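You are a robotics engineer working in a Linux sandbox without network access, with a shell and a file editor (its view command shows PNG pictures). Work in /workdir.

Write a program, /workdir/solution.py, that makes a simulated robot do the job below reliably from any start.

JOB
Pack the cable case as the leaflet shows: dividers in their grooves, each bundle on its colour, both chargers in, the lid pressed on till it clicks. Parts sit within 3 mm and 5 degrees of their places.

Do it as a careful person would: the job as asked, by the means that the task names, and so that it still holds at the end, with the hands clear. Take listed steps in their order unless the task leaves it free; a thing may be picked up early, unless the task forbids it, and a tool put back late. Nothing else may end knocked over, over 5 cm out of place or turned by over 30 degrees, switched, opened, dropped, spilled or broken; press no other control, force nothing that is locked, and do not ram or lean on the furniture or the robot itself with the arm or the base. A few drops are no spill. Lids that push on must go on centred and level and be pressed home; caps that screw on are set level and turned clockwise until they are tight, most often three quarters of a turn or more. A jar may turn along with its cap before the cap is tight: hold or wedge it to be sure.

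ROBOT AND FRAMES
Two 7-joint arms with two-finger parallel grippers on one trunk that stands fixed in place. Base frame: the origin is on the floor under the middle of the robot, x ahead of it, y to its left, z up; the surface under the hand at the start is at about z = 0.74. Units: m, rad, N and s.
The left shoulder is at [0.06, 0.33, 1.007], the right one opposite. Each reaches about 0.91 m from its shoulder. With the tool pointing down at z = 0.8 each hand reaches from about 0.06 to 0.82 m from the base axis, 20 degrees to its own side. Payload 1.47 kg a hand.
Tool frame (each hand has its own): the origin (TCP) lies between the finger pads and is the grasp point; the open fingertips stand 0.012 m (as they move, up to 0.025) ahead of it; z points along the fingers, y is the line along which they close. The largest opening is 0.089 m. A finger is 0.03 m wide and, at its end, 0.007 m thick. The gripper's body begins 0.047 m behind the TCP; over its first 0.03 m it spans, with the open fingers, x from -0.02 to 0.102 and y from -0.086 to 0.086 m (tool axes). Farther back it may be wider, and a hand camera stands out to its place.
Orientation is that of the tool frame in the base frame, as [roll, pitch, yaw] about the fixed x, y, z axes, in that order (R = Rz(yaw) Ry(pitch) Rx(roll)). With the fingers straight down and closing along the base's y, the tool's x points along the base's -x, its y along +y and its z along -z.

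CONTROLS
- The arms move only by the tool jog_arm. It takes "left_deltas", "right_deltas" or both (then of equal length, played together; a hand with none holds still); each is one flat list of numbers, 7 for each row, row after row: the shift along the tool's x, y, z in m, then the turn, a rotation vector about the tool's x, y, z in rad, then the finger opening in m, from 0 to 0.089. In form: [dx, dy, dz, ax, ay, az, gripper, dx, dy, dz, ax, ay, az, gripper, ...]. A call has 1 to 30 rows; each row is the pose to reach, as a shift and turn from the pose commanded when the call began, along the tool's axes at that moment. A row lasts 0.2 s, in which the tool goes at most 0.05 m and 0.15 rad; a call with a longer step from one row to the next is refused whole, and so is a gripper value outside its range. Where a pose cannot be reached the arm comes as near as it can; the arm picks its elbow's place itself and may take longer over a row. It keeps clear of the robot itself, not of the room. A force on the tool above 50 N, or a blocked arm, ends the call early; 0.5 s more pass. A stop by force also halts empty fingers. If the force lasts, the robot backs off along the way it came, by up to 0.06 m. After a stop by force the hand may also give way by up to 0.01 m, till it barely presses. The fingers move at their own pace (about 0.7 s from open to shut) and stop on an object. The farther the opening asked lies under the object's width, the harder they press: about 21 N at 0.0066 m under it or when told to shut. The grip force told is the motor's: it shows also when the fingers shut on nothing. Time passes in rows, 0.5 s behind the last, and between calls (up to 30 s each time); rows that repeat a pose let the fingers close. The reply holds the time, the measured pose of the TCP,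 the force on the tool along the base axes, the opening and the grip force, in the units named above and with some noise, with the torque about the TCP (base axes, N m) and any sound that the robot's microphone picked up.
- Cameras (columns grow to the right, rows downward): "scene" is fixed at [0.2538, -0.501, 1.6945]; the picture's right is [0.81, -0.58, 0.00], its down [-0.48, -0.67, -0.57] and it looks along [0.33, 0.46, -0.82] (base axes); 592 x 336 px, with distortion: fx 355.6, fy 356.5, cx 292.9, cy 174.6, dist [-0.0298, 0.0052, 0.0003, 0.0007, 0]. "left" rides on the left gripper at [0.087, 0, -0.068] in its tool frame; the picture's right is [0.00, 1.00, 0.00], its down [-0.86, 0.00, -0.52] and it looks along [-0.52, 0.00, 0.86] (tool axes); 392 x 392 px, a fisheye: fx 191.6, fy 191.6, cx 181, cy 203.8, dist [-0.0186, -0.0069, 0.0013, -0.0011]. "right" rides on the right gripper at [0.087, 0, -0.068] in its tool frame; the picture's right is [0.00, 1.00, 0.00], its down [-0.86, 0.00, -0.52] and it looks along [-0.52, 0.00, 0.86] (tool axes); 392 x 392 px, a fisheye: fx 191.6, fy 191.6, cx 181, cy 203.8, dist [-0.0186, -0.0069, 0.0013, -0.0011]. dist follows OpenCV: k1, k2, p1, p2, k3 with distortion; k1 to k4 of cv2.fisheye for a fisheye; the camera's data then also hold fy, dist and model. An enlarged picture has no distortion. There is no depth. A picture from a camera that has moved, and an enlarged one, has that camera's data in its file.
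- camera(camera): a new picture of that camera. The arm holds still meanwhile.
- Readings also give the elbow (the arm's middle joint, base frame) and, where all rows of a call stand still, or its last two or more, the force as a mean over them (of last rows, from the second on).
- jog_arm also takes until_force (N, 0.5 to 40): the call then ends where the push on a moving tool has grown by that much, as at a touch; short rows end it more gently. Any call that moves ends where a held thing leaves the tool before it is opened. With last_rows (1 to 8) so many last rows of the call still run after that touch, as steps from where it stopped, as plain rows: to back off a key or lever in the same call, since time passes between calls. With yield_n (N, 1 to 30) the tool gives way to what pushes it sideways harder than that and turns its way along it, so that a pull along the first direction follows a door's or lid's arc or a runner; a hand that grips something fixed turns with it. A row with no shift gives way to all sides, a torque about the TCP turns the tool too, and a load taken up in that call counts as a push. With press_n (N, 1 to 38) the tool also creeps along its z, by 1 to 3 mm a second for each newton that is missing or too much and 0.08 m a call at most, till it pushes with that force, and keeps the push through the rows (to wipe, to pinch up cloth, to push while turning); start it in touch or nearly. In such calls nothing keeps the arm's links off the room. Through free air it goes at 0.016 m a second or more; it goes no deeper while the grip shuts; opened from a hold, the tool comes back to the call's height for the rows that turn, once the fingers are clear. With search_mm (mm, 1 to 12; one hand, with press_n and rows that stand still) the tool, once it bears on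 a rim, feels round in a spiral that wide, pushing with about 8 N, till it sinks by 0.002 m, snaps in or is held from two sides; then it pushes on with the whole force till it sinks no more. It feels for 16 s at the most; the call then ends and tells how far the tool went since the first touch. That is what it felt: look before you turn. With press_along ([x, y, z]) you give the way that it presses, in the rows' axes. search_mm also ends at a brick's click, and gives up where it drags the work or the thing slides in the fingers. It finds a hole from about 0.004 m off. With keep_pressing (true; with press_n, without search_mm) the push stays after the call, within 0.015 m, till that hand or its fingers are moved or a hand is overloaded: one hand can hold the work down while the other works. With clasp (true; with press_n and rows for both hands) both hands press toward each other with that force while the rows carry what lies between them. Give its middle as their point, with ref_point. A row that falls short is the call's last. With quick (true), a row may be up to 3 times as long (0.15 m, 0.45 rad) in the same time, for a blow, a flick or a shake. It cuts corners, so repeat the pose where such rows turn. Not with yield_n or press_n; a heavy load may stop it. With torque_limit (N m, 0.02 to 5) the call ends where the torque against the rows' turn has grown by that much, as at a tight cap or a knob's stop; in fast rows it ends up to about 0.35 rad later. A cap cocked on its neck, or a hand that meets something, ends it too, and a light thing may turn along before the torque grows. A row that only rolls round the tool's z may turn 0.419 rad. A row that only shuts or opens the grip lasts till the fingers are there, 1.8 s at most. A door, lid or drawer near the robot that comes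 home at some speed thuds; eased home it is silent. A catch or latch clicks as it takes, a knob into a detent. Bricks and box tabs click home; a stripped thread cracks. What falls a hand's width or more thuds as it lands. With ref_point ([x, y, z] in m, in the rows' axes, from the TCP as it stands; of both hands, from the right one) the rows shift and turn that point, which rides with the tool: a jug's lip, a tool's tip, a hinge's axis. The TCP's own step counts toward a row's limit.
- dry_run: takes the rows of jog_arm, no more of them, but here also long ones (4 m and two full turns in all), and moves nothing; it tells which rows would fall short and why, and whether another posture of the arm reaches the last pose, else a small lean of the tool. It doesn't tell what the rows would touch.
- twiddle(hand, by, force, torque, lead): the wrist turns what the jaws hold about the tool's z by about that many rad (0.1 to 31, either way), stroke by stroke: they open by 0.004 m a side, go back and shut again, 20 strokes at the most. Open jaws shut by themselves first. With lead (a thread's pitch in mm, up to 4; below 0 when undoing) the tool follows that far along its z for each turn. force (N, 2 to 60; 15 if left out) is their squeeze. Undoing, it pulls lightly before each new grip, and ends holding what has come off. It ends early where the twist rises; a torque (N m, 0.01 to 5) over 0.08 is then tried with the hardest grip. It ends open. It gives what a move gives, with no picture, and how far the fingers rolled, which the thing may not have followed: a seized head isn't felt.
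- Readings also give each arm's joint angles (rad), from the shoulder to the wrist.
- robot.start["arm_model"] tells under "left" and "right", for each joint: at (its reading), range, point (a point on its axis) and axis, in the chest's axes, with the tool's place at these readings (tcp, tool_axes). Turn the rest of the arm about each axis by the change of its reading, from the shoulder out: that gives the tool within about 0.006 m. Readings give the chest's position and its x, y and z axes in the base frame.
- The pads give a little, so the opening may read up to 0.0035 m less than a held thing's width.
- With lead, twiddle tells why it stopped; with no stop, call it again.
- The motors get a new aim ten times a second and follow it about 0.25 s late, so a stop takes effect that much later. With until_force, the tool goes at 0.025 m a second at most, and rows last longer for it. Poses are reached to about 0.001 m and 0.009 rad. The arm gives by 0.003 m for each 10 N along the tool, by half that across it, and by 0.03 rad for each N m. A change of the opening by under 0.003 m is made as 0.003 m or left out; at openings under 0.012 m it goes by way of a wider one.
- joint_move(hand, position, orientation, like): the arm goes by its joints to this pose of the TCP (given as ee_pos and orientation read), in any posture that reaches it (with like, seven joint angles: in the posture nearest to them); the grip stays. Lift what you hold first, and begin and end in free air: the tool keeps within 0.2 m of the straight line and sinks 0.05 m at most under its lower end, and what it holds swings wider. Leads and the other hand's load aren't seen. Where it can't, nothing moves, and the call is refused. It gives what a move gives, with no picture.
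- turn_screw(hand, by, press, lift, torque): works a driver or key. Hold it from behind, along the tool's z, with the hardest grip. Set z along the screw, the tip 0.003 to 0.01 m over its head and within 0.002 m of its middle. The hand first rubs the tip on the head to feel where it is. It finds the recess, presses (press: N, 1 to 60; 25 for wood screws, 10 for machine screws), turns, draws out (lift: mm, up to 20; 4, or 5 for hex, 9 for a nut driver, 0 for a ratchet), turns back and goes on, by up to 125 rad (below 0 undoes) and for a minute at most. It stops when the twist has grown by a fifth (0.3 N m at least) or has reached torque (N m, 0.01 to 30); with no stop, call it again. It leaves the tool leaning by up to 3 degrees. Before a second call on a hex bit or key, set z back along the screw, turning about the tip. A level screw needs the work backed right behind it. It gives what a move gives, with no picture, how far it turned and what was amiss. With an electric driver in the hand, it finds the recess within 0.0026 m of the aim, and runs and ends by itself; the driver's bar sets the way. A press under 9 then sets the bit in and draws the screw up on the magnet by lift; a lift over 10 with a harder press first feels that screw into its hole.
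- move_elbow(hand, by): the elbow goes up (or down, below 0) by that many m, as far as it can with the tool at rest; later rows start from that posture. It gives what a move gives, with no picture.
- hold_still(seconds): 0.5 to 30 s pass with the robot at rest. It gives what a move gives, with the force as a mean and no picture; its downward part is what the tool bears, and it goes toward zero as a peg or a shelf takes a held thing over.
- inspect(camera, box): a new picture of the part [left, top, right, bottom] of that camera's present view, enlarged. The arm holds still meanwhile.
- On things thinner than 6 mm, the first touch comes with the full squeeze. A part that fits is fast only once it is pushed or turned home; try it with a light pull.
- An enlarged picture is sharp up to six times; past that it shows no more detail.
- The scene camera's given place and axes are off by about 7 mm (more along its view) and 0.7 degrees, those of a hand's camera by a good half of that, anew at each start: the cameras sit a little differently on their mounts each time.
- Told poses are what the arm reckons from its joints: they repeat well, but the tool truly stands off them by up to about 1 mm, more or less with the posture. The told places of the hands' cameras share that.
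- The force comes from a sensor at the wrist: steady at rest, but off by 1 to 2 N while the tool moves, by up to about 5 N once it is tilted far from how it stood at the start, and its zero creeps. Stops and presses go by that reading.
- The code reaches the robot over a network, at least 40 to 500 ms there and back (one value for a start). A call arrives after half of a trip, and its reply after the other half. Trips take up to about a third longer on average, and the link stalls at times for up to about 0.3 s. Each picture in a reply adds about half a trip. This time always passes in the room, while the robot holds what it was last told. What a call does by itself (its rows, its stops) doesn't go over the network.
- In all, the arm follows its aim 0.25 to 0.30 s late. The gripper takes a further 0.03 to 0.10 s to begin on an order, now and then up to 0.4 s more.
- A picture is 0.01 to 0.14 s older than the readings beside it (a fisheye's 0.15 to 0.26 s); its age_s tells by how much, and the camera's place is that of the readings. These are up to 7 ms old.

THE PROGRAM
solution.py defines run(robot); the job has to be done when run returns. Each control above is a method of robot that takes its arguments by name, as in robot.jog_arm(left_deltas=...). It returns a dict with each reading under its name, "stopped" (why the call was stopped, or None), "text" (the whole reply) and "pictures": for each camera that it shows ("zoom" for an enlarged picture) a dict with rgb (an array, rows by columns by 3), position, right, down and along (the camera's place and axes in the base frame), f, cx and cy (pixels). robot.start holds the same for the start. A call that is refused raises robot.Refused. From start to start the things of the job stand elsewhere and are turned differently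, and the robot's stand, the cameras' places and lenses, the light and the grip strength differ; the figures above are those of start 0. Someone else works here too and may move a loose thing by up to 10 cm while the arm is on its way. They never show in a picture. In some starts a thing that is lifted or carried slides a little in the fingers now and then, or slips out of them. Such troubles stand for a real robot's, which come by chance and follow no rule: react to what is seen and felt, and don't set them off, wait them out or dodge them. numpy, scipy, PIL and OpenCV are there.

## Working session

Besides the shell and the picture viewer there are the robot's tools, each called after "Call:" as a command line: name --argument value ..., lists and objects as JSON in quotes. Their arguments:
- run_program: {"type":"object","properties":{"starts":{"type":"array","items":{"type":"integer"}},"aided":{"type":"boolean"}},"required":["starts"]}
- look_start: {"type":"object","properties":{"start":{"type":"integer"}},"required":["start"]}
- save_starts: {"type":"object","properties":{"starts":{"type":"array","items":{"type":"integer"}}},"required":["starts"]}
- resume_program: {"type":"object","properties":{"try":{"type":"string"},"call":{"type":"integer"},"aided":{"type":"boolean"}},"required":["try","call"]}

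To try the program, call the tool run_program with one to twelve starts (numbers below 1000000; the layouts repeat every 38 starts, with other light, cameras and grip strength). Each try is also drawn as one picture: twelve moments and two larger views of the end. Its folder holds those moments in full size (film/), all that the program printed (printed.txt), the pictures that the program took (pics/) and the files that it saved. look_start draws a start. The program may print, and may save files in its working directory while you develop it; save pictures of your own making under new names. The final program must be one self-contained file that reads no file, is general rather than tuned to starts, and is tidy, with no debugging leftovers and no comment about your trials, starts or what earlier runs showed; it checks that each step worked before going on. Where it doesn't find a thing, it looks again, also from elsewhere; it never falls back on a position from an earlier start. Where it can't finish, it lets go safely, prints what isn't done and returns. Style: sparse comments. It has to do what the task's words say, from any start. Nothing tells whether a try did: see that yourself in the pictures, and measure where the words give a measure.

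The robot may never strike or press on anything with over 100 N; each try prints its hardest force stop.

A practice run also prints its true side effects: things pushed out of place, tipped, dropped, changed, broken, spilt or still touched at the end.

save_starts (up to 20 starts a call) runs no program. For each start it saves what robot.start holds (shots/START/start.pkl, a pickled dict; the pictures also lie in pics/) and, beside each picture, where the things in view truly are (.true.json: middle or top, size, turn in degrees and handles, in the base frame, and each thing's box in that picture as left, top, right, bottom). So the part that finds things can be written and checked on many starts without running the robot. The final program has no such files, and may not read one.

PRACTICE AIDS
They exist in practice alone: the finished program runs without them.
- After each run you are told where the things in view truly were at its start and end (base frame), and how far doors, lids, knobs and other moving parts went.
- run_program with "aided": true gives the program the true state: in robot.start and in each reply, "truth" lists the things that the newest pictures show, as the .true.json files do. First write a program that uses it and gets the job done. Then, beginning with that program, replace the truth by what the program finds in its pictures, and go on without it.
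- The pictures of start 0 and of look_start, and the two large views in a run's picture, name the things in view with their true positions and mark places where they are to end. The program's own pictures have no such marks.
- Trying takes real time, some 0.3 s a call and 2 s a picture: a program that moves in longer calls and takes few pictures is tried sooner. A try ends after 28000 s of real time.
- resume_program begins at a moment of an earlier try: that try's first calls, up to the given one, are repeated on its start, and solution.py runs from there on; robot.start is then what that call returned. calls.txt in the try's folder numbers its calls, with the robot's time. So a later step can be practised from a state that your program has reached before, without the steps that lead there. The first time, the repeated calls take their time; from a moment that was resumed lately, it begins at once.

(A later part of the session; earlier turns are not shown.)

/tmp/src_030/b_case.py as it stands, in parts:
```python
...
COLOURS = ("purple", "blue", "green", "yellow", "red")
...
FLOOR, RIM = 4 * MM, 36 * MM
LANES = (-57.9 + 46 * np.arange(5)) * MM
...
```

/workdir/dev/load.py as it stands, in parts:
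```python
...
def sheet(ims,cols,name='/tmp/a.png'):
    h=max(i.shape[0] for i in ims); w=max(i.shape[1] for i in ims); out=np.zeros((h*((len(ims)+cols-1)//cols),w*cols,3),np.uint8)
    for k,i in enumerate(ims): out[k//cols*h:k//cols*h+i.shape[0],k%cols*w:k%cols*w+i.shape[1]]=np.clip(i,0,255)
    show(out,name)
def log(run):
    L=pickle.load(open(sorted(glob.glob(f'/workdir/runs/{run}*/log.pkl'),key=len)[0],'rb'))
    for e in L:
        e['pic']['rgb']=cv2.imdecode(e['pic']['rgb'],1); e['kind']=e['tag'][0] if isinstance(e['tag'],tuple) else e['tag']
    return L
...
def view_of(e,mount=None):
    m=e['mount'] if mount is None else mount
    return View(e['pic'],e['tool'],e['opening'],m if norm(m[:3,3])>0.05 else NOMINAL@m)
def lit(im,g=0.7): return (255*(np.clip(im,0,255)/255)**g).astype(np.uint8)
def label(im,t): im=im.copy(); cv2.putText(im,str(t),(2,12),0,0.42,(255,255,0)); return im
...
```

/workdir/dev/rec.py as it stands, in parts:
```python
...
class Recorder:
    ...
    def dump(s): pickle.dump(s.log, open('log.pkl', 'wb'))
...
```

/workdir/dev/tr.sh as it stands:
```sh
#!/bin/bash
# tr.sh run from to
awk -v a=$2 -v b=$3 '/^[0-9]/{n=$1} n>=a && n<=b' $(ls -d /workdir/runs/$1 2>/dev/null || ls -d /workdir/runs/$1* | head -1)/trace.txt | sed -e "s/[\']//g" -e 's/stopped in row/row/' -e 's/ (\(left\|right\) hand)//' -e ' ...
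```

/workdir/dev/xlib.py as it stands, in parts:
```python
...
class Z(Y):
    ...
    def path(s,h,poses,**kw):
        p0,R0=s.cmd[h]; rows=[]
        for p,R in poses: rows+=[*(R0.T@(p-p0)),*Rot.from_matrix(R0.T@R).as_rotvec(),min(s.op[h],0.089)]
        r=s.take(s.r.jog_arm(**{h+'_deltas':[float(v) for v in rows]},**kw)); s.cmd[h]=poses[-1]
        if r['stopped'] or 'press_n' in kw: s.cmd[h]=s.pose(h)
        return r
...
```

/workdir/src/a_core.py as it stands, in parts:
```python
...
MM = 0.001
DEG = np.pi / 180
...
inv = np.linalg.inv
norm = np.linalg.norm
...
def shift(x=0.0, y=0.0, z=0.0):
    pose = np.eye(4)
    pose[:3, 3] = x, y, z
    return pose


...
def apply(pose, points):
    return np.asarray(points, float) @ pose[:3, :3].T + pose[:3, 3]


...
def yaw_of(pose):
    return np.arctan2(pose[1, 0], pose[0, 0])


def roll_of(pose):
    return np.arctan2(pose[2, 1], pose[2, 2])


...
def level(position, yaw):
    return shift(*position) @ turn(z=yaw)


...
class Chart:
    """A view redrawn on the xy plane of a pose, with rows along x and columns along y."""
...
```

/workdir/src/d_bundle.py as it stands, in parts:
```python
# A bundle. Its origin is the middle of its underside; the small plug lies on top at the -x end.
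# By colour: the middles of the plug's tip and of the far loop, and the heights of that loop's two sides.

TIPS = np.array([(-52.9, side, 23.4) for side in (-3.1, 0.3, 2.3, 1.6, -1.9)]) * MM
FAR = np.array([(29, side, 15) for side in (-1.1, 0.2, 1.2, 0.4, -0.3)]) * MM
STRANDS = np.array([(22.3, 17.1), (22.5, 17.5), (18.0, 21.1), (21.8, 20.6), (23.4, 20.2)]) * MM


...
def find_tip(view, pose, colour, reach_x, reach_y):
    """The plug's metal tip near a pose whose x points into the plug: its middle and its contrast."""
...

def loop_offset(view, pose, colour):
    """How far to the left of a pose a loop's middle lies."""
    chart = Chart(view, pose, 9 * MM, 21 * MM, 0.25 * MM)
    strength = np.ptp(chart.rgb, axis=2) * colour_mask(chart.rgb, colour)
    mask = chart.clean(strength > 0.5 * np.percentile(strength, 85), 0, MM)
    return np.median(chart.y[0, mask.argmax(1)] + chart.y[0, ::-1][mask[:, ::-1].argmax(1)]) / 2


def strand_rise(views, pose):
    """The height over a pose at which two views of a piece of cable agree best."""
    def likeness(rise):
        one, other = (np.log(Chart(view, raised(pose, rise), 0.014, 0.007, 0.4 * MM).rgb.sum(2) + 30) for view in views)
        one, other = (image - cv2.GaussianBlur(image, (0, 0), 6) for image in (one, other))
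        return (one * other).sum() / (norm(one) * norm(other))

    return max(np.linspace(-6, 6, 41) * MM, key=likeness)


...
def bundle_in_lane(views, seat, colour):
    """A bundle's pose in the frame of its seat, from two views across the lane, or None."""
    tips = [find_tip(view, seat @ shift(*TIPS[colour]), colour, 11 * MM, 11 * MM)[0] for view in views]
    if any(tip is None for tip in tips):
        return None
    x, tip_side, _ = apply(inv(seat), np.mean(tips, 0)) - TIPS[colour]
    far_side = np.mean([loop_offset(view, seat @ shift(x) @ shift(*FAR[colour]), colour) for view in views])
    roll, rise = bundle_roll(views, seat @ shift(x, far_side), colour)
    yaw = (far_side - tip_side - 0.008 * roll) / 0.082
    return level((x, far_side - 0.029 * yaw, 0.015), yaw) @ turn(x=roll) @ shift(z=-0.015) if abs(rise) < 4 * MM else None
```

View /tmp/a.png

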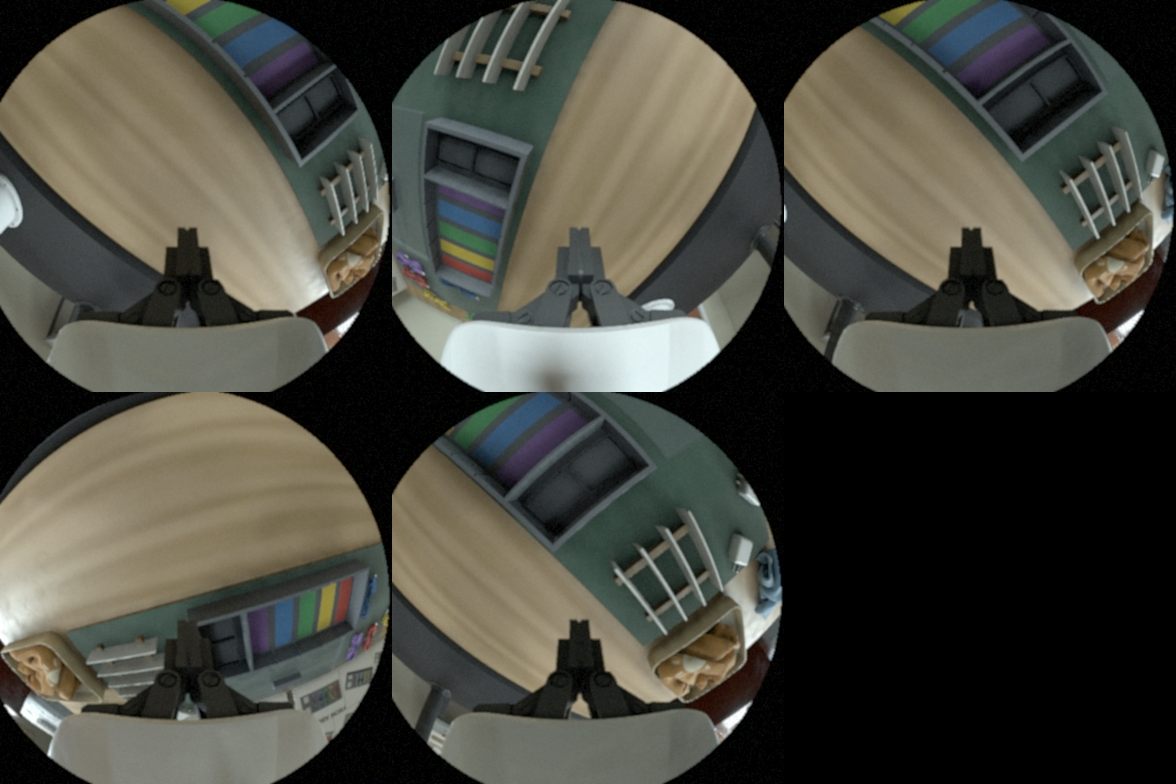

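```bash
cd /workdir && dev/tr.sh 037_start23 340 400 | cut -c1-170; python3 - <<'E'
exec(open('/workdir/dev/load.py').read())
L=log('037_start23')
E=[e for e in L if 'examine_lane' in e['stack'] and 'hover' not in e['stack'] and 305<e['n']<335]
ims=[]
for e in E:
    v=view_of(e); seat=e['case']@shift(0,LANES[3],FLOOR)
    ch=Chart(v,seat@shift(z=0.018),0.07,0.028,0.25*MM); im=lit(ch.rgb); im[:,im.shape[1]//2]=(255,0,255); im[im.shape[0]//2]=(255,0,255); ims.append(label(im,e['n']))
sheet(ims,4)
E
```

```text
340 t567.6 move.play left [-207.4 36.4 192.4] F[-0.7, 0.4, 0.0] el0.39,0.0 op0.0 g22.3 
342 t571.0 travel.swing left [-20.5 357. 116.8] F[-0.6, 0.1, 0.0] el0.35,-0.0 op0.0 g22.2 
343 t572.4 move.play left [-21.1 357.2 71.1] F[-0.5, 0.2, 0.1] el0.36,-0.0 op0.0381 g0.0 
345 t574.0 move.play left [-21.1 357.2 71.2] F[-0.5, 0.3, 0.0] el0.36,-0.0 op0.0381 g0.1 
346 t578.3 take.feel left [-20.3 357.1 31.2] F[-0.5, 0.3, 0.1] el0.37,-0.0 op0.0381 g0.0 
347 t580.2 take.grip left [-20.7 357.5 31.5] F[-0.1, -0.2, 2.2] el0.37,-0.0 op0.0224 g28.0 
348 t582.4 move.play left [-21.1 357.8 75.8] F[-0.4, 0.5, -0.6] el0.36,-0.0 op0.0224 g28.2 | bundle [-6.1 2.4 18.5] yaw -41.0 tilt 15
349 t583.8 move.play left [-21. 357.6 96.1] F[-0.5, 0.3, -0.5] el0.36,-0.0 op0.0224 g27.8 | bundle [-6.3 2.4 18.8] yaw -41.0 tilt 15
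350 t588.8 glide.play left [-129.6 65.4 96.1] F[-0.5, 0.4, -0.6] el0.31,0.3 op0.0224 g28.4 | bundle [-6.2 1.6 19. ] yaw 69.0 tilt 15
351 t591.0 glide.play left [-152.5 3. 95.4] F[-0.4, 0.6, -0.6] el0.30,0.4 op0.0224 g27.8 | bundle [-5.9 2.2 19.3] yaw 92.0 tilt 15
352 t592.8 move.play left [-152.4 3.6 48.8] F[-0.6, 0.4, -0.5] el0.29,0.4 op0.0224 g27.8 | bundle [-6.5 2.1 18.7] yaw 92.0 tilt 15
353 t597.2 put_down.feel left [-152.6 3.4 25.2] F[-0.4, 0.3, 0.4] el0.29,0.3 op0.0224 g27.3 row 19: TOUCH | bundle [-6.3 2.3 19.1] yaw 92.0 tilt 15
354 t598.4 release.grip left [-152.7 3.4 25.2] F[-0.5, 0.4, -0.1] el0.29,0.3 op0.0381 g0.0 | bundle [-5.3 2.4 21.1] yaw 91.0 tilt 16
355 t600.4 move.play left [-153.1 3.1 74.7] F[-0.5, 0.4, -0.3] el0.30,0.4 op0.0381 g0.1 
356 t601.8 move.play left [-152.7 3. 116.7] F[-0.6, 0.5, -0.2] el0.30,0.4 op0.0 g21.4 
357 t605.0 travel.swing left [-235.2 1. 116.5] F[-0.6, 0.5, -0.2] el0.37,0.0 op0.0 g21.5 
358 t606.2 move.play left [-235.6 1.5 105.3] F[-0.5, 0.6, 0.2] el0.36,0.0 op0.0 g21.3 
360 t607.7 move.play left [-235.3 1.2 116.7] F[-0.6, 0.6, -0.2] el0.37,0.0 op0.0 g21.3 
361 t609.0 travel.swing left [-183. 74.9 116.5] F[-0.5, 0.5, -0.1] el0.36,-0.0 op0.0 g20.8 
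362 t610.2 move.play left [-183.4 74.1 104.8] F[-0.5, 0.5, -0.3] el0.35,0.0 op0.0 g21.9 
364 t611.8 move.play left [-183.4 74.1 116.9] F[-0.5, 0.4, 0.1] el0.36,0.0 op0.0207 g0.1 
365 t616.0 travel.swing left [-148.8 -57.6 117.1] F[-1.2, 0.3, -0.7] el0.20,0.0 op0.0207 g0.0 
366 t617.4 move.play left [-148.4 -56.4 76.1] F[-1.1, 0.3, -0.8] el0.19,0.0 op0.0207 g0.2 
368 t618.9 move.play left [-148.4 -56.5 76.3] F[-1.0, 0.3, -0.9] el0.19,0.0 op0.0207 g0.1 
369 t622.9 take.feel left [-148.3 -56.9 36. ] F[-0.9, 0.2, -0.6] el0.18,-0.0 op0.0207 g0.0 
370 t624.1 take.grip left [-148.3 -57.1 36.4] F[-1.4, 0.2, 0.8] el0.18,-0.0 op0.0119 g27.2 
371 t626.3 move.play left [-148.5 -57. 81.3] F[-1.2, 0.3, -1.2] el0.19,-0.0 op0.0116 g28.0 | bundle [29.3 -0.8 56.8] yaw 94.0 tilt 9
372 t627.4 move.play left [-148.3 -56.9 95.9] F[-1.0, 0.3, -1.0] el0.20,-0.0 op0.0116 g28.1 | bundle [29.4 -0. 56.4] yaw 94.0 tilt 9
373 t632.2 glide.play left [-53.6 128.1 96.6] F[-1.0, 0.3, -0.4] el0.32,-0.3 op0.0112 g27.8 | bundle [27.9 1.5 57.2] yaw 0.0 tilt 5
374 t633.4 move.play left [-53.5 128.2 96.6] F[-1.0, 0.3, -0.4] el0.32,-0.3 op0.0112 g27.9 | bundle [27.8 1.6 57.1] yaw 0.0 tilt 5 | note bundle [-0.01 0.39 8.73]
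376 t636.0 glide.play left [-53.4 34.8 97.3] F[-0.8, 0.5, -0.3] el0.30,-0.2 op0.0112 g28.3 | bundle [28. 1.7 57. ] yaw 1.0 tilt 5
377 t637.1 move.play left [-53.4 35. 97.3] F[-0.9, 0.5, -0.4] el0.30,-0.2 op0.0112 g27.6 | bundle [28. 0.9 57. ] yaw 1.0 tilt 5
379 t639.2 move.play left [-53.3 35.4 87.1] F[-0.9, 0.3, -0.4] el0.29,-0.2 op0.0112 g27.5 | bundle [28.6 1.1 57. ] yaw 1.0 tilt 5
380 t644.1 probe.feel left [-53.3 34.9 62.5] F[-0.9, 0.3, -0.5] el0.28,-0.2 op0.0112 g27.6 | bundle [28.4 1.6 57.3] yaw 1.0 tilt 5
381 t645.3 probe.feel left [-53.5 34.7 59.6] F[-1.0, 0.3, -0.3] el0.28,-0.2 op0.0112 g28.0 | bundle [28.1 1.4 56.2] yaw 1.0 tilt 5 | probe 1
382 t647.7 lower_bundle.feel left [-53.4 34.7 51.5] F[-1.0, 0.4, 0.6] el0.27,-0.2 op0.0112 g28.0 | bundle [28.7 1.4 56.6] yaw 1.0 tilt 4
383 t649.2 release.grip left [-53.7 34.9 51.2] F[-1.0, 0.3, 0.0] el0.27,-0.2 op0.0139 g0.1 | bundle [29.1 0.6 56.5] yaw 1.0 tilt 0
384 t651.4 move.play left [-53.5 34.5 66.5] F[-0.7, 0.2, -0.1] el0.28,-0.2 op0.0139 g0.0 
385 t653.0 move.play left [-53.5 34.8 96.8] F[-0.9, 0.4, -0.1] el0.30,-0.2 op0.0299 g0.2 
386 t654.3 move.play left [-53.8 35.2 116.4] F[-0.9, 0.2, -0.1] el0.31,-0.2 op0.0 g21.4 
387 t656.8 travel.swing left [-67.8 93.2 116.8] F[-0.3, 0.2, -0.2] el0.32,-0.2 op0.0 g21.3 
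388 t658.0 move.play left [-67.8 93.6 95.8] F[-0.4, 0.3, -0.1] el0.31,-0.2 op0.0 g21.7 
391 t660.4 move.play left [-67.4 27.2 95.4] F[-0.6, 0.2, -0.2] el0.29,-0.1 op0.0 g21.2 | note lane 2 [0.8 1.5 2.2 0.7]
393 t662.0 move.play left [-67.5 26.9 116.9] F[-0.5, 0.3, -0.3] el0.30,-0.1 op0.0 g21.0 
394 t663.9 travel.swing left [ 9.6 300.6 191.9] F[-0.3, 0.3, -0.5] el0.34,-0.4 op0.0 g21.2 
395 t665.0 move.play left [ 9.6 300.1 191.9] F[-0.5, 0.2, -0.4] el0.34,-0.4 op0.0 g21.1 
397 t667.7 travel.swing left [-54. 190.8 117.1] F[-0.5, 0.3, -0.1] el0.33,-0.0 op0.0 g20.7 
398 t668.9 move.play left [-54. 190.7 115.1] F[-0.7, 0.3, -0.1] el0.33,-0.0 op0.0 g21.5 
400 t671.4 travel.swing left [-54.4 279.8 117.1] F[-0.6, 0.3, -0.2] el0.34,-0.1 op0.0 g21.0 
```

View /tmp/a.png

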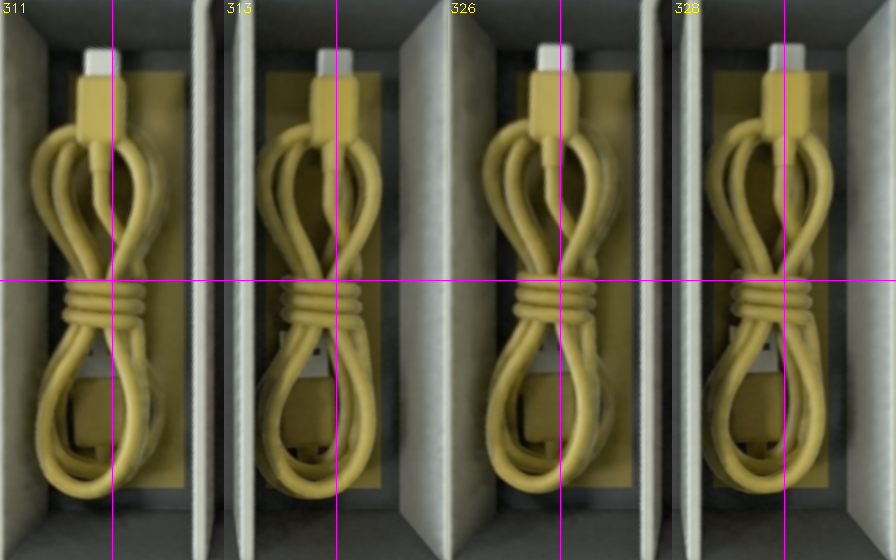

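```bash
cd /workdir && cat /tmp/t32.py; ls runs | tr '\n' ' '
```

```text
exec(open('/workdir/dev/load.py').read())
out=[]
for run in sorted(os.listdir('runs')):
    if run[:3]<'034' or not os.path.exists(f'runs/{run}/log.pkl'): continue
    L=[e for e in log(run) if e['pic'].get('model') is None and (e['kind']=='pair' or 'examine_lane' in e['stack'])]
    step_=3 if run[:3]=='034' else 2; cnt={}
    for i in range(0,len(L)-1,step_):
        e=L[i]; V=[view_of(x) for x in L[i:i+2]]; y=apply(inv(e['case']),(V[0].eye+V[1].eye)/2)[1]; c=int(np.abs(LANES-y).argmin())
        if not e['truth']: continue
        p=apply(e['case'],(0,LANES[c],0.017)); t=min([t for t in e['truth'] if t['name']=='cable bundle'],key=lambda t:norm(p-t['centre']))
        if norm(p-t['centre'])>0.02: continue
        key=(c,t['tilt']); cnt[key]=cnt.get(key,0)+1
        if cnt[key]>2: continue
        out.append(dict(run=run,n=e['n'],c=c,t=t,V=V,seat=e['case']@shift(0,LANES[c],FLOOR)))
pickle.dump(out,open('/tmp/lanes.pkl','wb')); print(len(out))
002_start1 004_start4 005_start4 006_start4 007_start4 008_start4 009_start4 010_start4 010_start5 011_start4 011_start5 012_start4 012_start5 013_start4 013_start5 014_start4 014_start5 015_start4 015_start5 016_start0 016_start13 016_start14 016_start22 016_start7 017_start14 017_start5 018_start28 018_start6 019_start28 019_start6 020_start12 020_start16 020_start23 020_start27 020_start29 020_start35 020_start4 020_start66 020_start70 020_start8 021_start0 021_start14 021_start5 021_start6 022_start0 023_start0 023_start14 023_start5 023_start6 024_start0 024_start6 025_start0 025_start14 025_start5 026_start5 027_start14 027_start15 027_start3 027_start35 028_start14 029_start15 029_start27 029_start3 029_start35 029_start6 030_start1 030_start11 030_start15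 030_start2 030_start27 030_start3 030_start6 030_start8 031_start11 031_start28 031_start3 031_start35 032_start3 033_start3 034_start3 035_start3 036_start12 036_start23 036_start28 036_start3 036_start35 036_start4 037_start12 037_start23 037_start28 037_start3 037_start35 037_start4 
```

```bash
cd /workdir && cat > /tmp/t32.py <<'E'
exec(open('/workdir/dev/load.py').read())
out=[]
for run in sorted(os.listdir('runs')):
    if run[:3]<'034' or not os.path.exists(f'runs/{run}/log.pkl'): continue
    L=[e for e in log(run) if e['pic'].get('model') is None and (e['kind']=='pair' or 'examine_lane' in e['stack'])]
    step_=3 if run[:3]=='034' else 2; cnt={}
    for i in range(0,len(L)-1,step_):
        e=L[i]; V=[view_of(x) for x in L[i:i+2]]; y=apply(inv(e['case']),(V[0].eye+V[1].eye)/2)[1]; c=int(np.abs(LANES-y).argmin())
        if not e['truth']: continue
        p=apply(e['case'],(0,LANES[c],0.017)); t=min([t for t in e['truth'] if t['name']=='cable bundle'],key=lambda t:norm(p-t['centre']))
        if norm(p-t['centre'])>0.02: continue
        key=(c,t['tilt']); cnt[key]=cnt.get(key,0)+1
        if cnt[key]>4: continue
        C=[u for u in e['truth']+L[i+1]['truth'] if u['name']=='cable case']
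        C=level((*C[0]['centre'][:2],e['case'][2,3]),yaw_of(e['case'])) if C else e['case']
        true=np.r_[(apply(inv(C),t['centre'])-(0,LANES[c],0))[:2]*1000,t['yaw']-yaw_of(C)/DEG]
        out.append(dict(run=run,n=e['n'],c=c,t=t,V=V,true=true,seat=e['case']@shift(0,LANES[c],FLOOR)))
pickle.dump(out,open('/tmp/lanes.pkl','wb')); print(len(out))
E
python3 /tmp/t32.py; cat > /tmp/t41.py <<'E'
exec(open('/workdir/dev/load.py').read())
D=pickle.load(open('/tmp/lanes.pkl','rb'))
ims=[]
for c in range(5):
    ds=[d for d in D if d['c']==c]; 
    for d in (ds[1],ds[-1]):
        for v in d['V'][:1] if d is ds[1] else d['V'][1:]:
            ch=Chart(v,d['seat']@shift(z=0.021),0.062,0.024,0.33*MM); ims.append(label(lit(ch.rgb),d['run'][2:]))
    r=[]
    for d in ds:
        e=bundle_in_lane(d['V'],d['seat'],c)
        if e is None: print('None',d['run'],d['n']); continue
        r.append(np.r_[apply(e,(0,0,0.015))[:2]*1000,yaw_of(e)/DEG]-d['true'])
    r=np.array(r); print(COLOURS[c],len(r),r.mean(0),r.std(0),np.abs(r).max(0))
sheet(ims,10)
E
python3 /tmp/t41.py
```

```text
70
purple 10 [0.39 1.04 0.97] [0.51 0.59 0.42] [1.37 2.4  1.67]
blue 15 [0.29 0.79 1.31] [0.6  0.63 0.39] [0.99 2.13 1.91]
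green 13 [0.62 0.92 0.68] [0.64 0.56 0.37] [1.78 2.   1.22]
yellow 15 [0.6  0.95 0.63] [0.56 0.92 0.46] [1.47 2.87 1.45]
red 17 [0.44 0.6  0.91] [0.65 0.77 0.76] [1.57 1.48 1.84]
```

View /tmp/a.png

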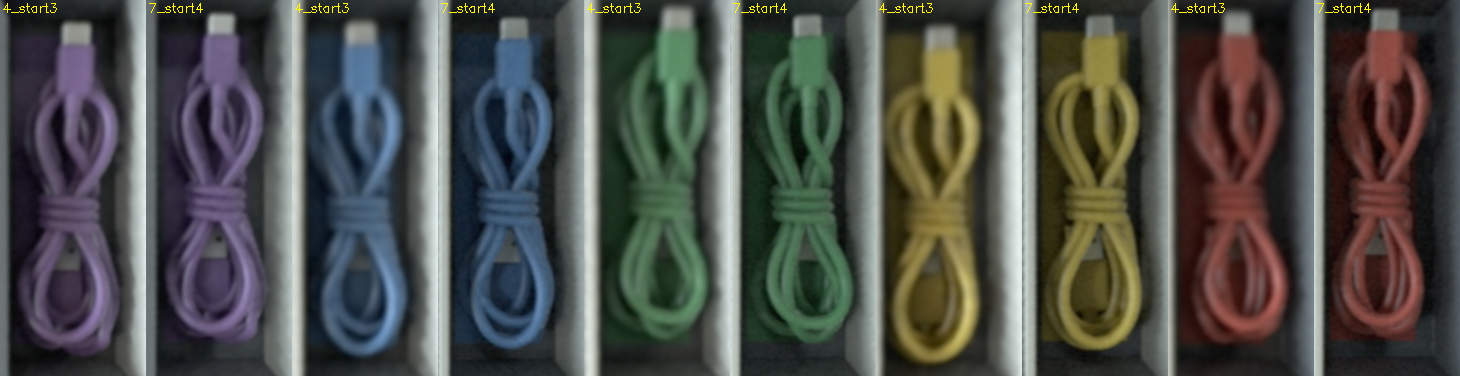

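```bash
cd /workdir && cat > /tmp/t42.py <<'E'
exec(open('/workdir/dev/load.py').read())
D=pickle.load(open('/tmp/lanes.pkl','rb'))
def band(view,pose,half,length,ret=False):
    chart=Chart(view,pose,length,21*MM,0.25*MM)
    slope=gaussian_filter1d(np.ptp(chart.rgb,axis=2).mean(0),3,order=1)
    n=round(half/chart.pitch)
    score=(np.roll(slope,n)-np.roll(slope,-n))*(np.abs(chart.y[0])<7*MM)
    return (chart.y[0,score.argmax()],score.max())
for c in range(5):
    ds=[d for d in D if d['c']==c]; print(COLOURS[c],'true',np.mean([d['true'] for d in ds],0),np.std([d['true'] for d in ds],0))
    for d in ds:
        d['tip']=apply(inv(d['seat']),np.mean([find_tip(v,d['seat']@shift(*TIPS[c]),c,11*MM,11*MM)[0] for v in d['V']],0))*1000
    lv=[d for d in ds if d['t']['tilt']<3]
    r=np.array([d['tip'][:2]-d['true'][:2]-(0,-53*d['true'][2]*DEG) for d in lv]); print('  tip',r.mean(0),r.std(0),TIPS[c]*1000)
    for name,x,z,halves,length in (('waist',5,18,(8,8.5,9,9.5,10,10.5,11),3),('loop',32,19,(10,11,11.5,12,12.5,13,14),5)):
        res={}
        for h in halves:
            res[h]=np.array([np.mean([band(v,d['seat']@shift((d['tip'][0]+52.9+x)*MM,0,z*MM),h*MM,length*MM) for v in d['V']],0)*(1000,1)-(d['true'][1]+x*d['true'][2]*DEG,0) for d in ds])
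        h=max(res,key=lambda h:res[h][:,1].mean()); r=res[h][:,0]
        print('  ',name,h,r.mean().round(2),r.std().round(2),r.round(1))
E
python3 /tmp/t42.py
```

```text
purple true [-0.92  0.4  -2.22] [1.94 0.81 0.82]
  tip [-52.51  -2.89] [0.51 0.74] [-52.9  -3.1  23.4]
   waist 8.5 -1.27 0.52 [-0.3 -1.4 -1.3 -2.3 -1.1 -0.7 -1.7 -1.3 -1.6 -1. ]
   loop 12 -1.39 0.64 [-0.2 -2.3 -1.2 -2.2 -1.4 -0.5 -1.6 -1.3 -1.8 -1.3]
blue true [-0.07 -0.44 -0.21] [1.3  1.07 0.54]
  tip [-52.61  -0.07] [0.6  0.78] [-52.9   0.3  23.4]
   waist 9 0.35 0.78 [-0.1  0.4  2.  -0.1 -0.4  0.3  0.3 -0.2  0.3 -0.5  2.1  1.   0.5  0.4 -0.7]
   loop 13 1.46 0.75 [0.4 0.9 2.5 1.  0.9 1.4 1.6 0.9 1.4 0.3 2.7 2.8 1.7 1.8 1.6]
green true [-0.37  0.9   0.27] [1.27 2.05 1.7 ]
  tip [-52.28   2.58] [0.57 0.53] [-52.9   2.3  23.4]
   waist 9 1.55 1.57 [ 3.3  2.5 -3.6  2.3  1.6  1.7  1.5  1.9  2.4  1.8  1.6  1.8  1.5]
   loop 14 1.68 0.52 [1.9 2.8 1.  1.  1.3 1.6 1.3 1.8 2.5 1.8 1.5 1.8 1.5]
yellow true [-0.58 -1.37 -0.04] [1.59 1.65 1.31]
  tip [-52.3    1.89] [0.56 0.74] [-52.9   1.6  23.4]
   waist 8.5 1.28 0.74 [ 0.3 -0.3  1.   1.5  0.7  0.6  1.5  1.8  1.8  2.2  1.8  0.8  1.4  1.2  2.7]
   loop 13 0.48 0.72 [-0.8 -0.8  0.   0.8  0.1  0.1  1.   0.8  1.1  1.1  1.   0.3  0.9 -0.2  1.7]
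red true [-0.83  0.01 -0.39] [0.86 0.9  1.27]
  tip [-52.5   -2.09] [0.66 0.61] [-52.9  -1.9  23.4]
   waist 8 -1.05 0.69 [-1.5 -2.8 -1.3 -0.4 -0.1 -0.2 -0.3 -1.1 -1.4 -1.3 -0.3 -1.2 -1.9 -1.1 -0.9 -0.3 -1.6]
   loop 12.5 -0.37 0.7 [-1.8 -1.6 -0.7  1.2  0.2  0.2 -0.2 -0.2 -0.6 -0.7  0.1 -0.1 -0.9 -0.5 -0.4  0.5 -0.9]
```

```bash
cd /workdir && python3 - <<'E'
def sub(f,a,b,n=1):
    s=open(f).read(); assert s.count(a)>=1,(f,a); open(f,'w').write(s.replace(a,b) if n==0 else s.replace(a,b,n))
s=open('src/d_bundle.py').read()
i=s.index('def loop_offset'); j=s.index('def strand_rise')
s=s[:i]+'''def loop_offset(view, pose, width):
    """How far to the left of a pose the middle between a loop's outer edges lies."""
    chart = Chart(view, pose, 5 * MM, 22 * MM, 0.25 * MM)
    slope = gaussian_filter1d(np.ptp(chart.rgb, axis=2).mean(0), 3, order=1)
    half = round(width / 2 / chart.pitch)
    return chart.y[0, np.argmax((np.roll(slope, half) - np.roll(slope, -half)) * (np.abs(chart.y[0]) < 7.5 * MM))]


'''+s[j:]
s=s.replace('(-52.9, side, 23.4) for side in (-3.1, 0.3, 2.3, 1.6, -1.9)','(-52.5, side, 23.4) for side in (-2.9, 0.0, 2.5, 1.9, -2.1)')
s=s.replace('''FAR = np.array([(29, side, 15) for side in (-1.1, 0.2, 1.2, 0.4, -0.3)]) * MM
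''','''FAR = np.array([(29, side, 15) for side in (-1.1, 0.2, 1.2, 0.4, -0.3)]) * MM
LOOPS = np.array([(-1.4, 24), (1.4, 26), (1.7, 28), (0.5, 26), (-0.4, 25)]) * MM
''')
s=s.replace('''    far_side = np.mean([loop_offset(view, seat @ shift(x) @ shift(*FAR[colour]), colour) for view in views])
''','''    side, width = LOOPS[colour]
    far_side = np.mean([loop_offset(view, seat @ shift(x + 0.032, side, 0.019), width) for view in views])
''')
s=s.replace('''    yaw = (far_side - tip_side - 0.008 * roll) / 0.082
    return level((x, far_side - 0.029 * yaw, 0.015), yaw)''','''    yaw = (far_side - tip_side - 0.006 * roll) / 0.0845
    return level((x, far_side - 0.032 * yaw + 0.002 * roll, 0.015), yaw)''')
s=s.replace("# By colour: the middles of the plug's tip and of the far loop, and the heights of that loop's two sides.","# By colour: the middles of the plug's tip and of the far loop, the middle and width of that loop's\n# outline, and the heights of its two sides.")
open('src/d_bundle.py','w').write(s)
E
python3 /tmp/t41.py; python3 - <<'E'
exec(open('/workdir/dev/load.py').read())
for d in pickle.load(open('/tmp/lanes.pkl','rb')):
    e=bundle_in_lane(d['V'],d['seat'],d['c'])
    if d['t']['tilt']>3 or abs(roll_of(e))>4*DEG: print(d['run'],d['c'],d['t']['tilt'],round(roll_of(e)/DEG),np.r_[apply(e,(0,0,0.015))[:2]*1000,yaw_of(e)/DEG]-d['true'])
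E
dev/tr.sh 037_start23 296 326 | cut -c1-170
```

```text
purple 10 [-0.   -0.07  0.06] [0.5  0.63 0.31] [0.92 1.2  0.61]
blue 15 [-0.11  0.05  0.08] [0.6  0.63 0.41] [1.39 1.37 0.93]
green 13 [0.22 0.06 0.04] [0.63 0.52 0.3 ] [1.39 0.93 0.48]
yellow 15 [ 0.2   0.05 -0.06] [0.57 0.66 0.33] [1.09 1.27 0.74]
red 17 [ 0.03 -0.02 -0.02] [0.65 0.52 0.49] [1.14 1.13 0.94]
034_start3 2 16 15 [1.39 0.76 0.02]
034_start3 2 6 8 [-0.38  0.5  -0.48]
034_start3 3 0 5 [-0.54 -1.27  0.17]
034_start3 4 12 -10 [-0.11 -1.13 -0.94]
035_start3 2 16 15 [-0.26 -0.48  0.38]
035_start3 4 13 -13 [0.83 0.76 0.57]

296 t502.2 move.play left [-53.4 80.8 97. ] F[-1.0, 0.2, -0.2] el0.21,-1.3 op0.0129 g27.8 | bundle [27.7 2.2 55.4] yaw 4.0 tilt 29
298 t504.2 move.play left [-53.2 80.9 87. ] F[-1.3, 0.3, -0.2] el0.21,-1.2 op0.0129 g27.9 | bundle [27.7 2.8 55.3] yaw 4.0 tilt 29
299 t509.2 probe.feel left [-53.5 80.7 62.7] F[-1.3, 0.4, -0.1] el0.21,-0.8 op0.0129 g28.7 | bundle [28.1 2.6 55.2] yaw 4.0 tilt 29
300 t510.4 probe.feel left [-53.5 80.6 60. ] F[-1.2, 0.7, -0.2] el0.21,-0.8 op0.0129 g28.0 | bundle [27.9 2.4 55.5] yaw 4.0 tilt 29 | probe 1
301 t512.8 lower_bundle.feel left [-53.1 80.6 51.2] F[-1.1, 0.5, 0.8] el0.22,-0.7 op0.0129 g28.1 | bundle [30.3 2.1 53.1] yaw 4.0 tilt 30
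302 t514.3 release.grip left [-53.1 80.3 51.3] F[-1.1, -0.6, 0.1] el0.22,-0.7 op0.0153 g0.2 | bundle [28.8 3.7 55.8] yaw -1.0 tilt 0
303 t516.5 move.play left [-53.1 81.1 67.4] F[-1.2, 0.5, -0.1] el0.21,-0.9 op0.0156 g0.0 
304 t518.0 move.play left [-52.7 81.2 97.7] F[-1.1, 0.7, 0.0] el0.20,-1.3 op0.0296 g0.0 
305 t519.2 move.play left [-53. 80.9 117.6] F[-1.1, 0.4, -0.1] el0.20,-1.5 op0.0 g22.7 
306 t522.3 travel.swing left [-36.2 75.3 167.4] F[-0.6, 0.3, -0.2] el0.30,0.0 op0.0 g22.7 
307 t523.3 travel.swing left [-22. 122.6 167.2] F[-0.7, 0.8, 0.0] el0.31,-0.0 op0.0 g22.9 
308 t524.8 travel.swing left [-70. 133.7 116.9] F[-0.8, 0.4, -0.1] el0.32,-0.0 op0.0 g22.7 
309 t526.0 move.play left [-69.8 134.2 96. ] F[-0.8, 0.2, 0.0] el0.32,-0.0 op0.0 g22.8 
312 t528.3 move.play left [-69.2 68.2 95.4] F[-0.7, 0.4, -0.2] el0.31,0.0 op0.0 g22.5 | note lane 3 [ 0.2 -2.2 0.2 5.7]
314 t530.0 move.play left [-69.8 67.7 116.8] F[-0.8, 0.3, -0.3] el0.31,0.0 op0.0099 g0.2 
315 t531.4 travel.swing left [ 18.9 78.6 116.5] F[-1.0, 0.2, -0.2] el0.29,-0.0 op0.0099 g0.1 
316 t532.7 move.play left [18.8 78.5 82. ] F[-0.8, 0.2, 0.0] el0.29,-0.0 op0.0099 g0.0 
317 t535.5 poke.feel left [18.6 78.5 58.7] F[-0.6, 0.2, -0.1] el0.28,-0.0 op0.0099 g0.0 
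318 t538.2 poke.feel left [19.1 78.4 50.9] F[-0.8, 0.5, 0.4] el0.28,-0.0 op0.0099 g0.3 row 9: TOUCH 
319 t539.8 centre_bundle.drag left [20.1 78.6 50.6] F[-2.0, 1.3, 4.6] el0.28,-0.0 op0.0099 g0.2 
320 t542.4 centre_bundle.drag left [19. 80.1 50.4] F[0.0, -0.2, 3.7] el0.28,-0.0 op0.0099 g0.1 
321 t544.1 move.play left [17.7 79.8 82.7] F[-0.7, 0.2, -0.1] el0.29,-0.0 op0.0099 g0.0 
322 t545.5 move.play left [ 17.8 80. 116. ] F[-0.7, 0.2, -0.2] el0.29,-0.0 op0.0 g22.9 
323 t547.9 travel.swing left [-69.2 133.3 117.5] F[-0.7, 0.2, -0.2] el0.32,-0.0 op0.0 g22.7 
324 t549.0 move.play left [-69.2 133.4 95.7] F[-0.7, 0.4, 0.0] el0.32,-0.0 op0.0 g21.9 
```

```bash
cd /workdir && dev/tr.sh 037_start12 86 94 | cut -c1-190;  dev/tr.sh 037_start12 215 224 | cut -c1-190; dev/tr.sh 037_start12 258 345 | cut -c1-190 | grep -v "swing\|move.play.*op0.0 "
```

```text
87 t137.5 move.play right [ 0.6 -289.7 84.1] F[-0.1, 0.1, 0.8] el-0.31,0.0 op0.016 g0.0 
88 t141.5 take.feel right [ 0.9 -289.9 44.1] F[-0.1, -0.1, 0.9] el-0.31,0.0 op0.016 g0.0 
89 t142.6 take.grip right [ 0.8 -289.9 44. ] F[-0.1, -0.2, 1.0] el-0.31,0.0 op0.0029 g18.7 
90 t144.6 move.play right [ 0.7 -289.9 89.2] F[-0.3, -0.1, 0.4] el-0.31,0.0 op0.0029 g19.3 | divider [ 3.2 0.1 26.1] yaw -90.0 tilt 0
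91 t145.6 move.play right [ 1.1 -290.5 96.9] F[-0.1, 0.0, 0.8] el-0.31,0.0 op0.0029 g19.3 | divider [ 2.7 0.7 26.7] yaw -90.0 tilt 0
92 t147.3 glide.play right [ -0.6 -203.2 97.4] F[-0.1, -0.5, 0.4] el-0.28,0.0 op0.0 g18.4 row 6: the held thing left the tool | divider [-44.6 22.1 75. ] yaw -99.0 tilt 88
94 t150.0 move.play left [-214.3 240.1 233. ] F[-0.3, 0.2, -0.1] el0.33,-0.0 op0.0 g17.8 

215 t327.6 move.play left [-152.6 -51. 55.2] F[-0.5, 0.1, -0.2] el0.26,0.1 op0.0416 g0.1 
217 t328.7 move.play left [-151. -50. 55.4] F[-0.4, 0.4, 0.0] el0.26,0.1 op0.0416 g0.1 
218 t332.6 take.feel left [-151.5 -50.1 15.9] F[-0.8, 0.8, 1.9] el0.25,0.1 op0.0416 g0.1 
219 t333.8 take.grip left [-151.1 -50.4 17. ] F[-0.7, 0.7, 2.8] el0.25,0.1 op0.0307 g21.8 
220 t335.8 move.play left [-151.3 -49.8 60.8] F[-0.3, -0.1, 0.0] el0.27,0.1 op0.0307 g21.6 | divider [-49.5 0. 23.7] yaw -90.0 tilt 90
221 t338.0 move.play left [-151.9 -51.6 163.9] F[-0.5, 0.1, -0.3] el0.30,0.1 op0.0307 g22.5 | divider [-49.3 0.5 23.8] yaw -90.0 tilt 90
222 t342.0 turn_over.swing left [-191.3 -90.8 165. ] F[2.0, 2.2, -0.3] el0.25,0.1 op0.0 g16.4 stopped: the held thing left the tool [heard: thud] | divider [-91.9 26.7 179.8] yaw 130.0 tilt 
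224 t344.6 move.play left [-194.9 -94.2 164.8] F[-0.6, -0.3, -0.5] el0.25,0.1 op0.0 g16.6 

269 t400.0 move.play right [-228.5 -216.2 56. ] F[-0.1, 0.2, 0.2] el-0.32,0.0 op0.0413 g0.1 
271 t401.2 move.play right [-229.3 -214.7 55.1] F[-0.5, 0.1, 0.3] el-0.32,0.1 op0.0413 g0.0 
272 t405.2 take.feel right [-229.1 -214.4 16.5] F[-0.7, -0.1, 2.2] el-0.29,0.1 op0.0413 g0.1 
273 t406.5 take.grip right [-229. -214. 17.6] F[-1.0, -0.7, 5.7] el-0.30,0.1 op0.0307 g22.4 
274 t408.5 move.play right [-228.5 -214.2 60.6] F[-0.4, -0.1, -0.4] el-0.32,0.1 op0.0307 g22.0 | divider [-47.6 -0.4 22.8] yaw 130.0 tilt 90
275 t409.9 move.play right [-229. -214.4 97.1] F[-0.5, 0.0, -0.1] el-0.34,0.1 op0.0307 g21.7 | divider [-48.1 -0.1 23.2] yaw 130.0 tilt 90
276 t410.9 glide.play right [-217. -189.4 107.6] F[-0.9, 0.2, -0.1] el-0.33,0.1 op0.0 g12.5 row 3: the held thing left the tool | divider [-55.3 30.3 112.8] yaw 123.0 tilt 89
287 t427.4 poke.feel left [ -8.3 -35. 69. ] F[-1.2, 0.4, 0.8] el0.25,-0.0 op0.0 g16.7 
288 t430.0 poke.feel left [ -8.9 -34.9 56.2] F[-1.1, 0.6, 0.6] el0.25,-0.0 op0.0 g16.6 
335 t482.2 move.play left [-10.2 143.1 84.1] F[-1.1, 0.3, 0.6] el0.32,0.2 op0.016 g0.0 
337 t483.5 move.play left [ -6.8 150.4 83.9] F[-1.2, 0.3, 0.8] el0.32,0.2 op0.016 g0.1 
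339 t484.6 move.play left [ -6.9 150.3 84. ] F[-1.1, 0.5, 0.8] el0.32,0.2 op0.016 g0.0 
340 t488.7 take.feel left [ -6.9 150.6 44. ] F[-1.3, 0.3, 0.7] el0.32,0.1 op0.016 g0.1 
341 t489.7 take.grip left [ -6.9 150.7 44. ] F[-1.1, 0.6, 0.7] el0.32,0.1 op0.0061 g21.5 
342 t490.7 take.grip left [ -6.9 150.5 44.1] F[-1.2, 0.2, 0.6] el0.32,0.1 op0.016 g0.0 
343 t493.6 move.play left [ -6.8 150. 117.4] F[-0.7, 0.1, 0.7] el0.32,0.2 op0.016 g0.0 
```

View /workdir/runs/037_start12/film.png

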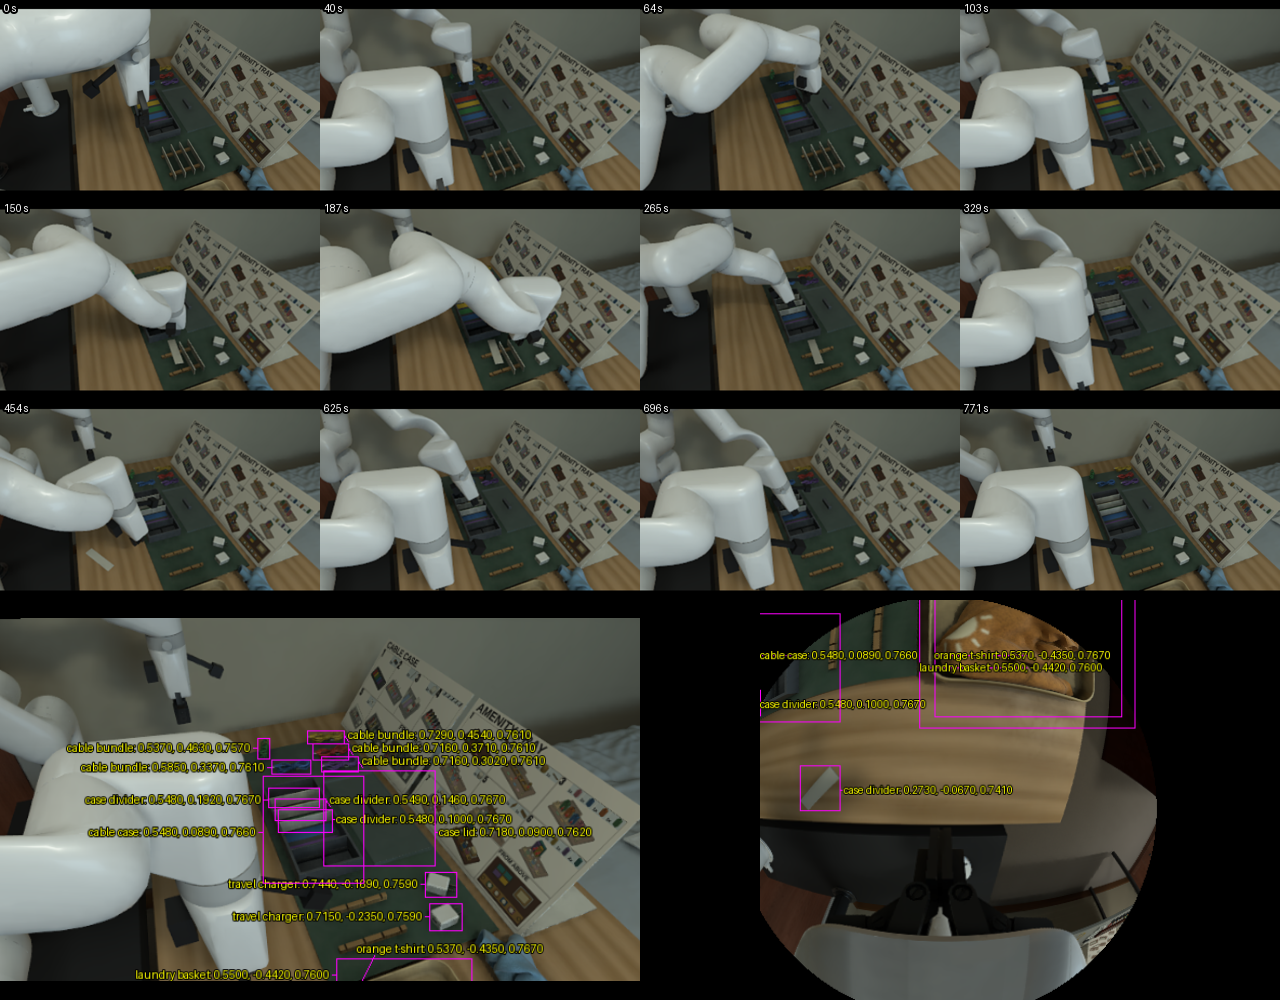

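```bash
cd /workdir && for d in runs/02[5-9]* runs/03*; do [ -f $d/trace.txt ] || continue; n=$(grep -c "'take', 'grip'" $d/trace.txt); l=$(grep "left the tool" $d/trace.txt | awk '{print $1"@"$2}' | tr '\n' ' '); s=$(grep -h "# slid" $d/printed.txt | awk '{print $3}' | tr '\n' ' '); echo "$(basename $d) takes $n drops: $l slid: $s"; done
```

```text
025_start0 takes 15 drops:  slid: 53 78 124 302 
025_start14 takes 15 drops:  slid: 
025_start5 takes 12 drops:  slid: 
026_start5 takes 0 drops:  slid: 
027_start14 takes 19 drops:  slid: 
027_start15 takes 9 drops:  slid: 
027_start3 takes 10 drops:  slid: 
027_start35 takes 5 drops:  slid: 
028_start14 takes 0 drops:  slid: 
029_start15 takes 13 drops:  slid: 205 344 345 389 390 402 404 
029_start27 takes 13 drops:  slid: 337 352 
029_start3 takes 12 drops:  slid: 235 236 244 245 298 
029_start35 takes 3 drops: 120@t193.9  slid: 120 
029_start6 takes 18 drops:  slid: 212 
030_start1 takes 13 drops:  slid: 
030_start11 takes 4 drops: 139@t219.8  slid: 94 139 
030_start15 takes 15 drops:  slid: 
030_start2 takes 15 drops:  slid: 
030_start27 takes 15 drops:  slid: 495 
030_start3 takes 4 drops:  slid: 
030_start6 takes 17 drops:  slid: 550 
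030_start8 takes 15 drops:  slid: 479 
031_start11 takes 17 drops: 84@t138.0  slid: 513 539 
031_start28 takes 8 drops:  slid: 
031_start3 takes 15 drops:  slid: 
031_start35 takes 19 drops: 60@t104.0 114@t196.1  slid: 
032_start3 takes 0 drops:  slid: 
033_start3 takes 0 drops:  slid: 
034_start3 takes 0 drops:  slid: 
035_start3 takes 0 drops:  slid: 
036_start12 takes 7 drops:  slid: 
036_start23 takes 5 drops:  slid: 86 
036_start28 takes 10 drops:  slid: 356 357 358 361 362 364 
036_start3 takes 7 drops:  slid: 
036_start35 takes 0 drops:  slid: 
036_start4 takes 7 drops:  slid: 
037_start12 takes 11 drops: 92@t147.3 222@t342.0 276@t410.9  slid: 92 222 276 
037_start23 takes 15 drops: 134@t246.3  slid: 181 
037_start28 takes 22 drops: 368@t575.7  slid: 360 361 362 365 366 368 574 622 623 624 627 628 629 
037_start3 takes 13 drops:  slid: 
037_start35 takes 0 drops:  slid: 
037_start4 takes 15 drops:  slid: 
```

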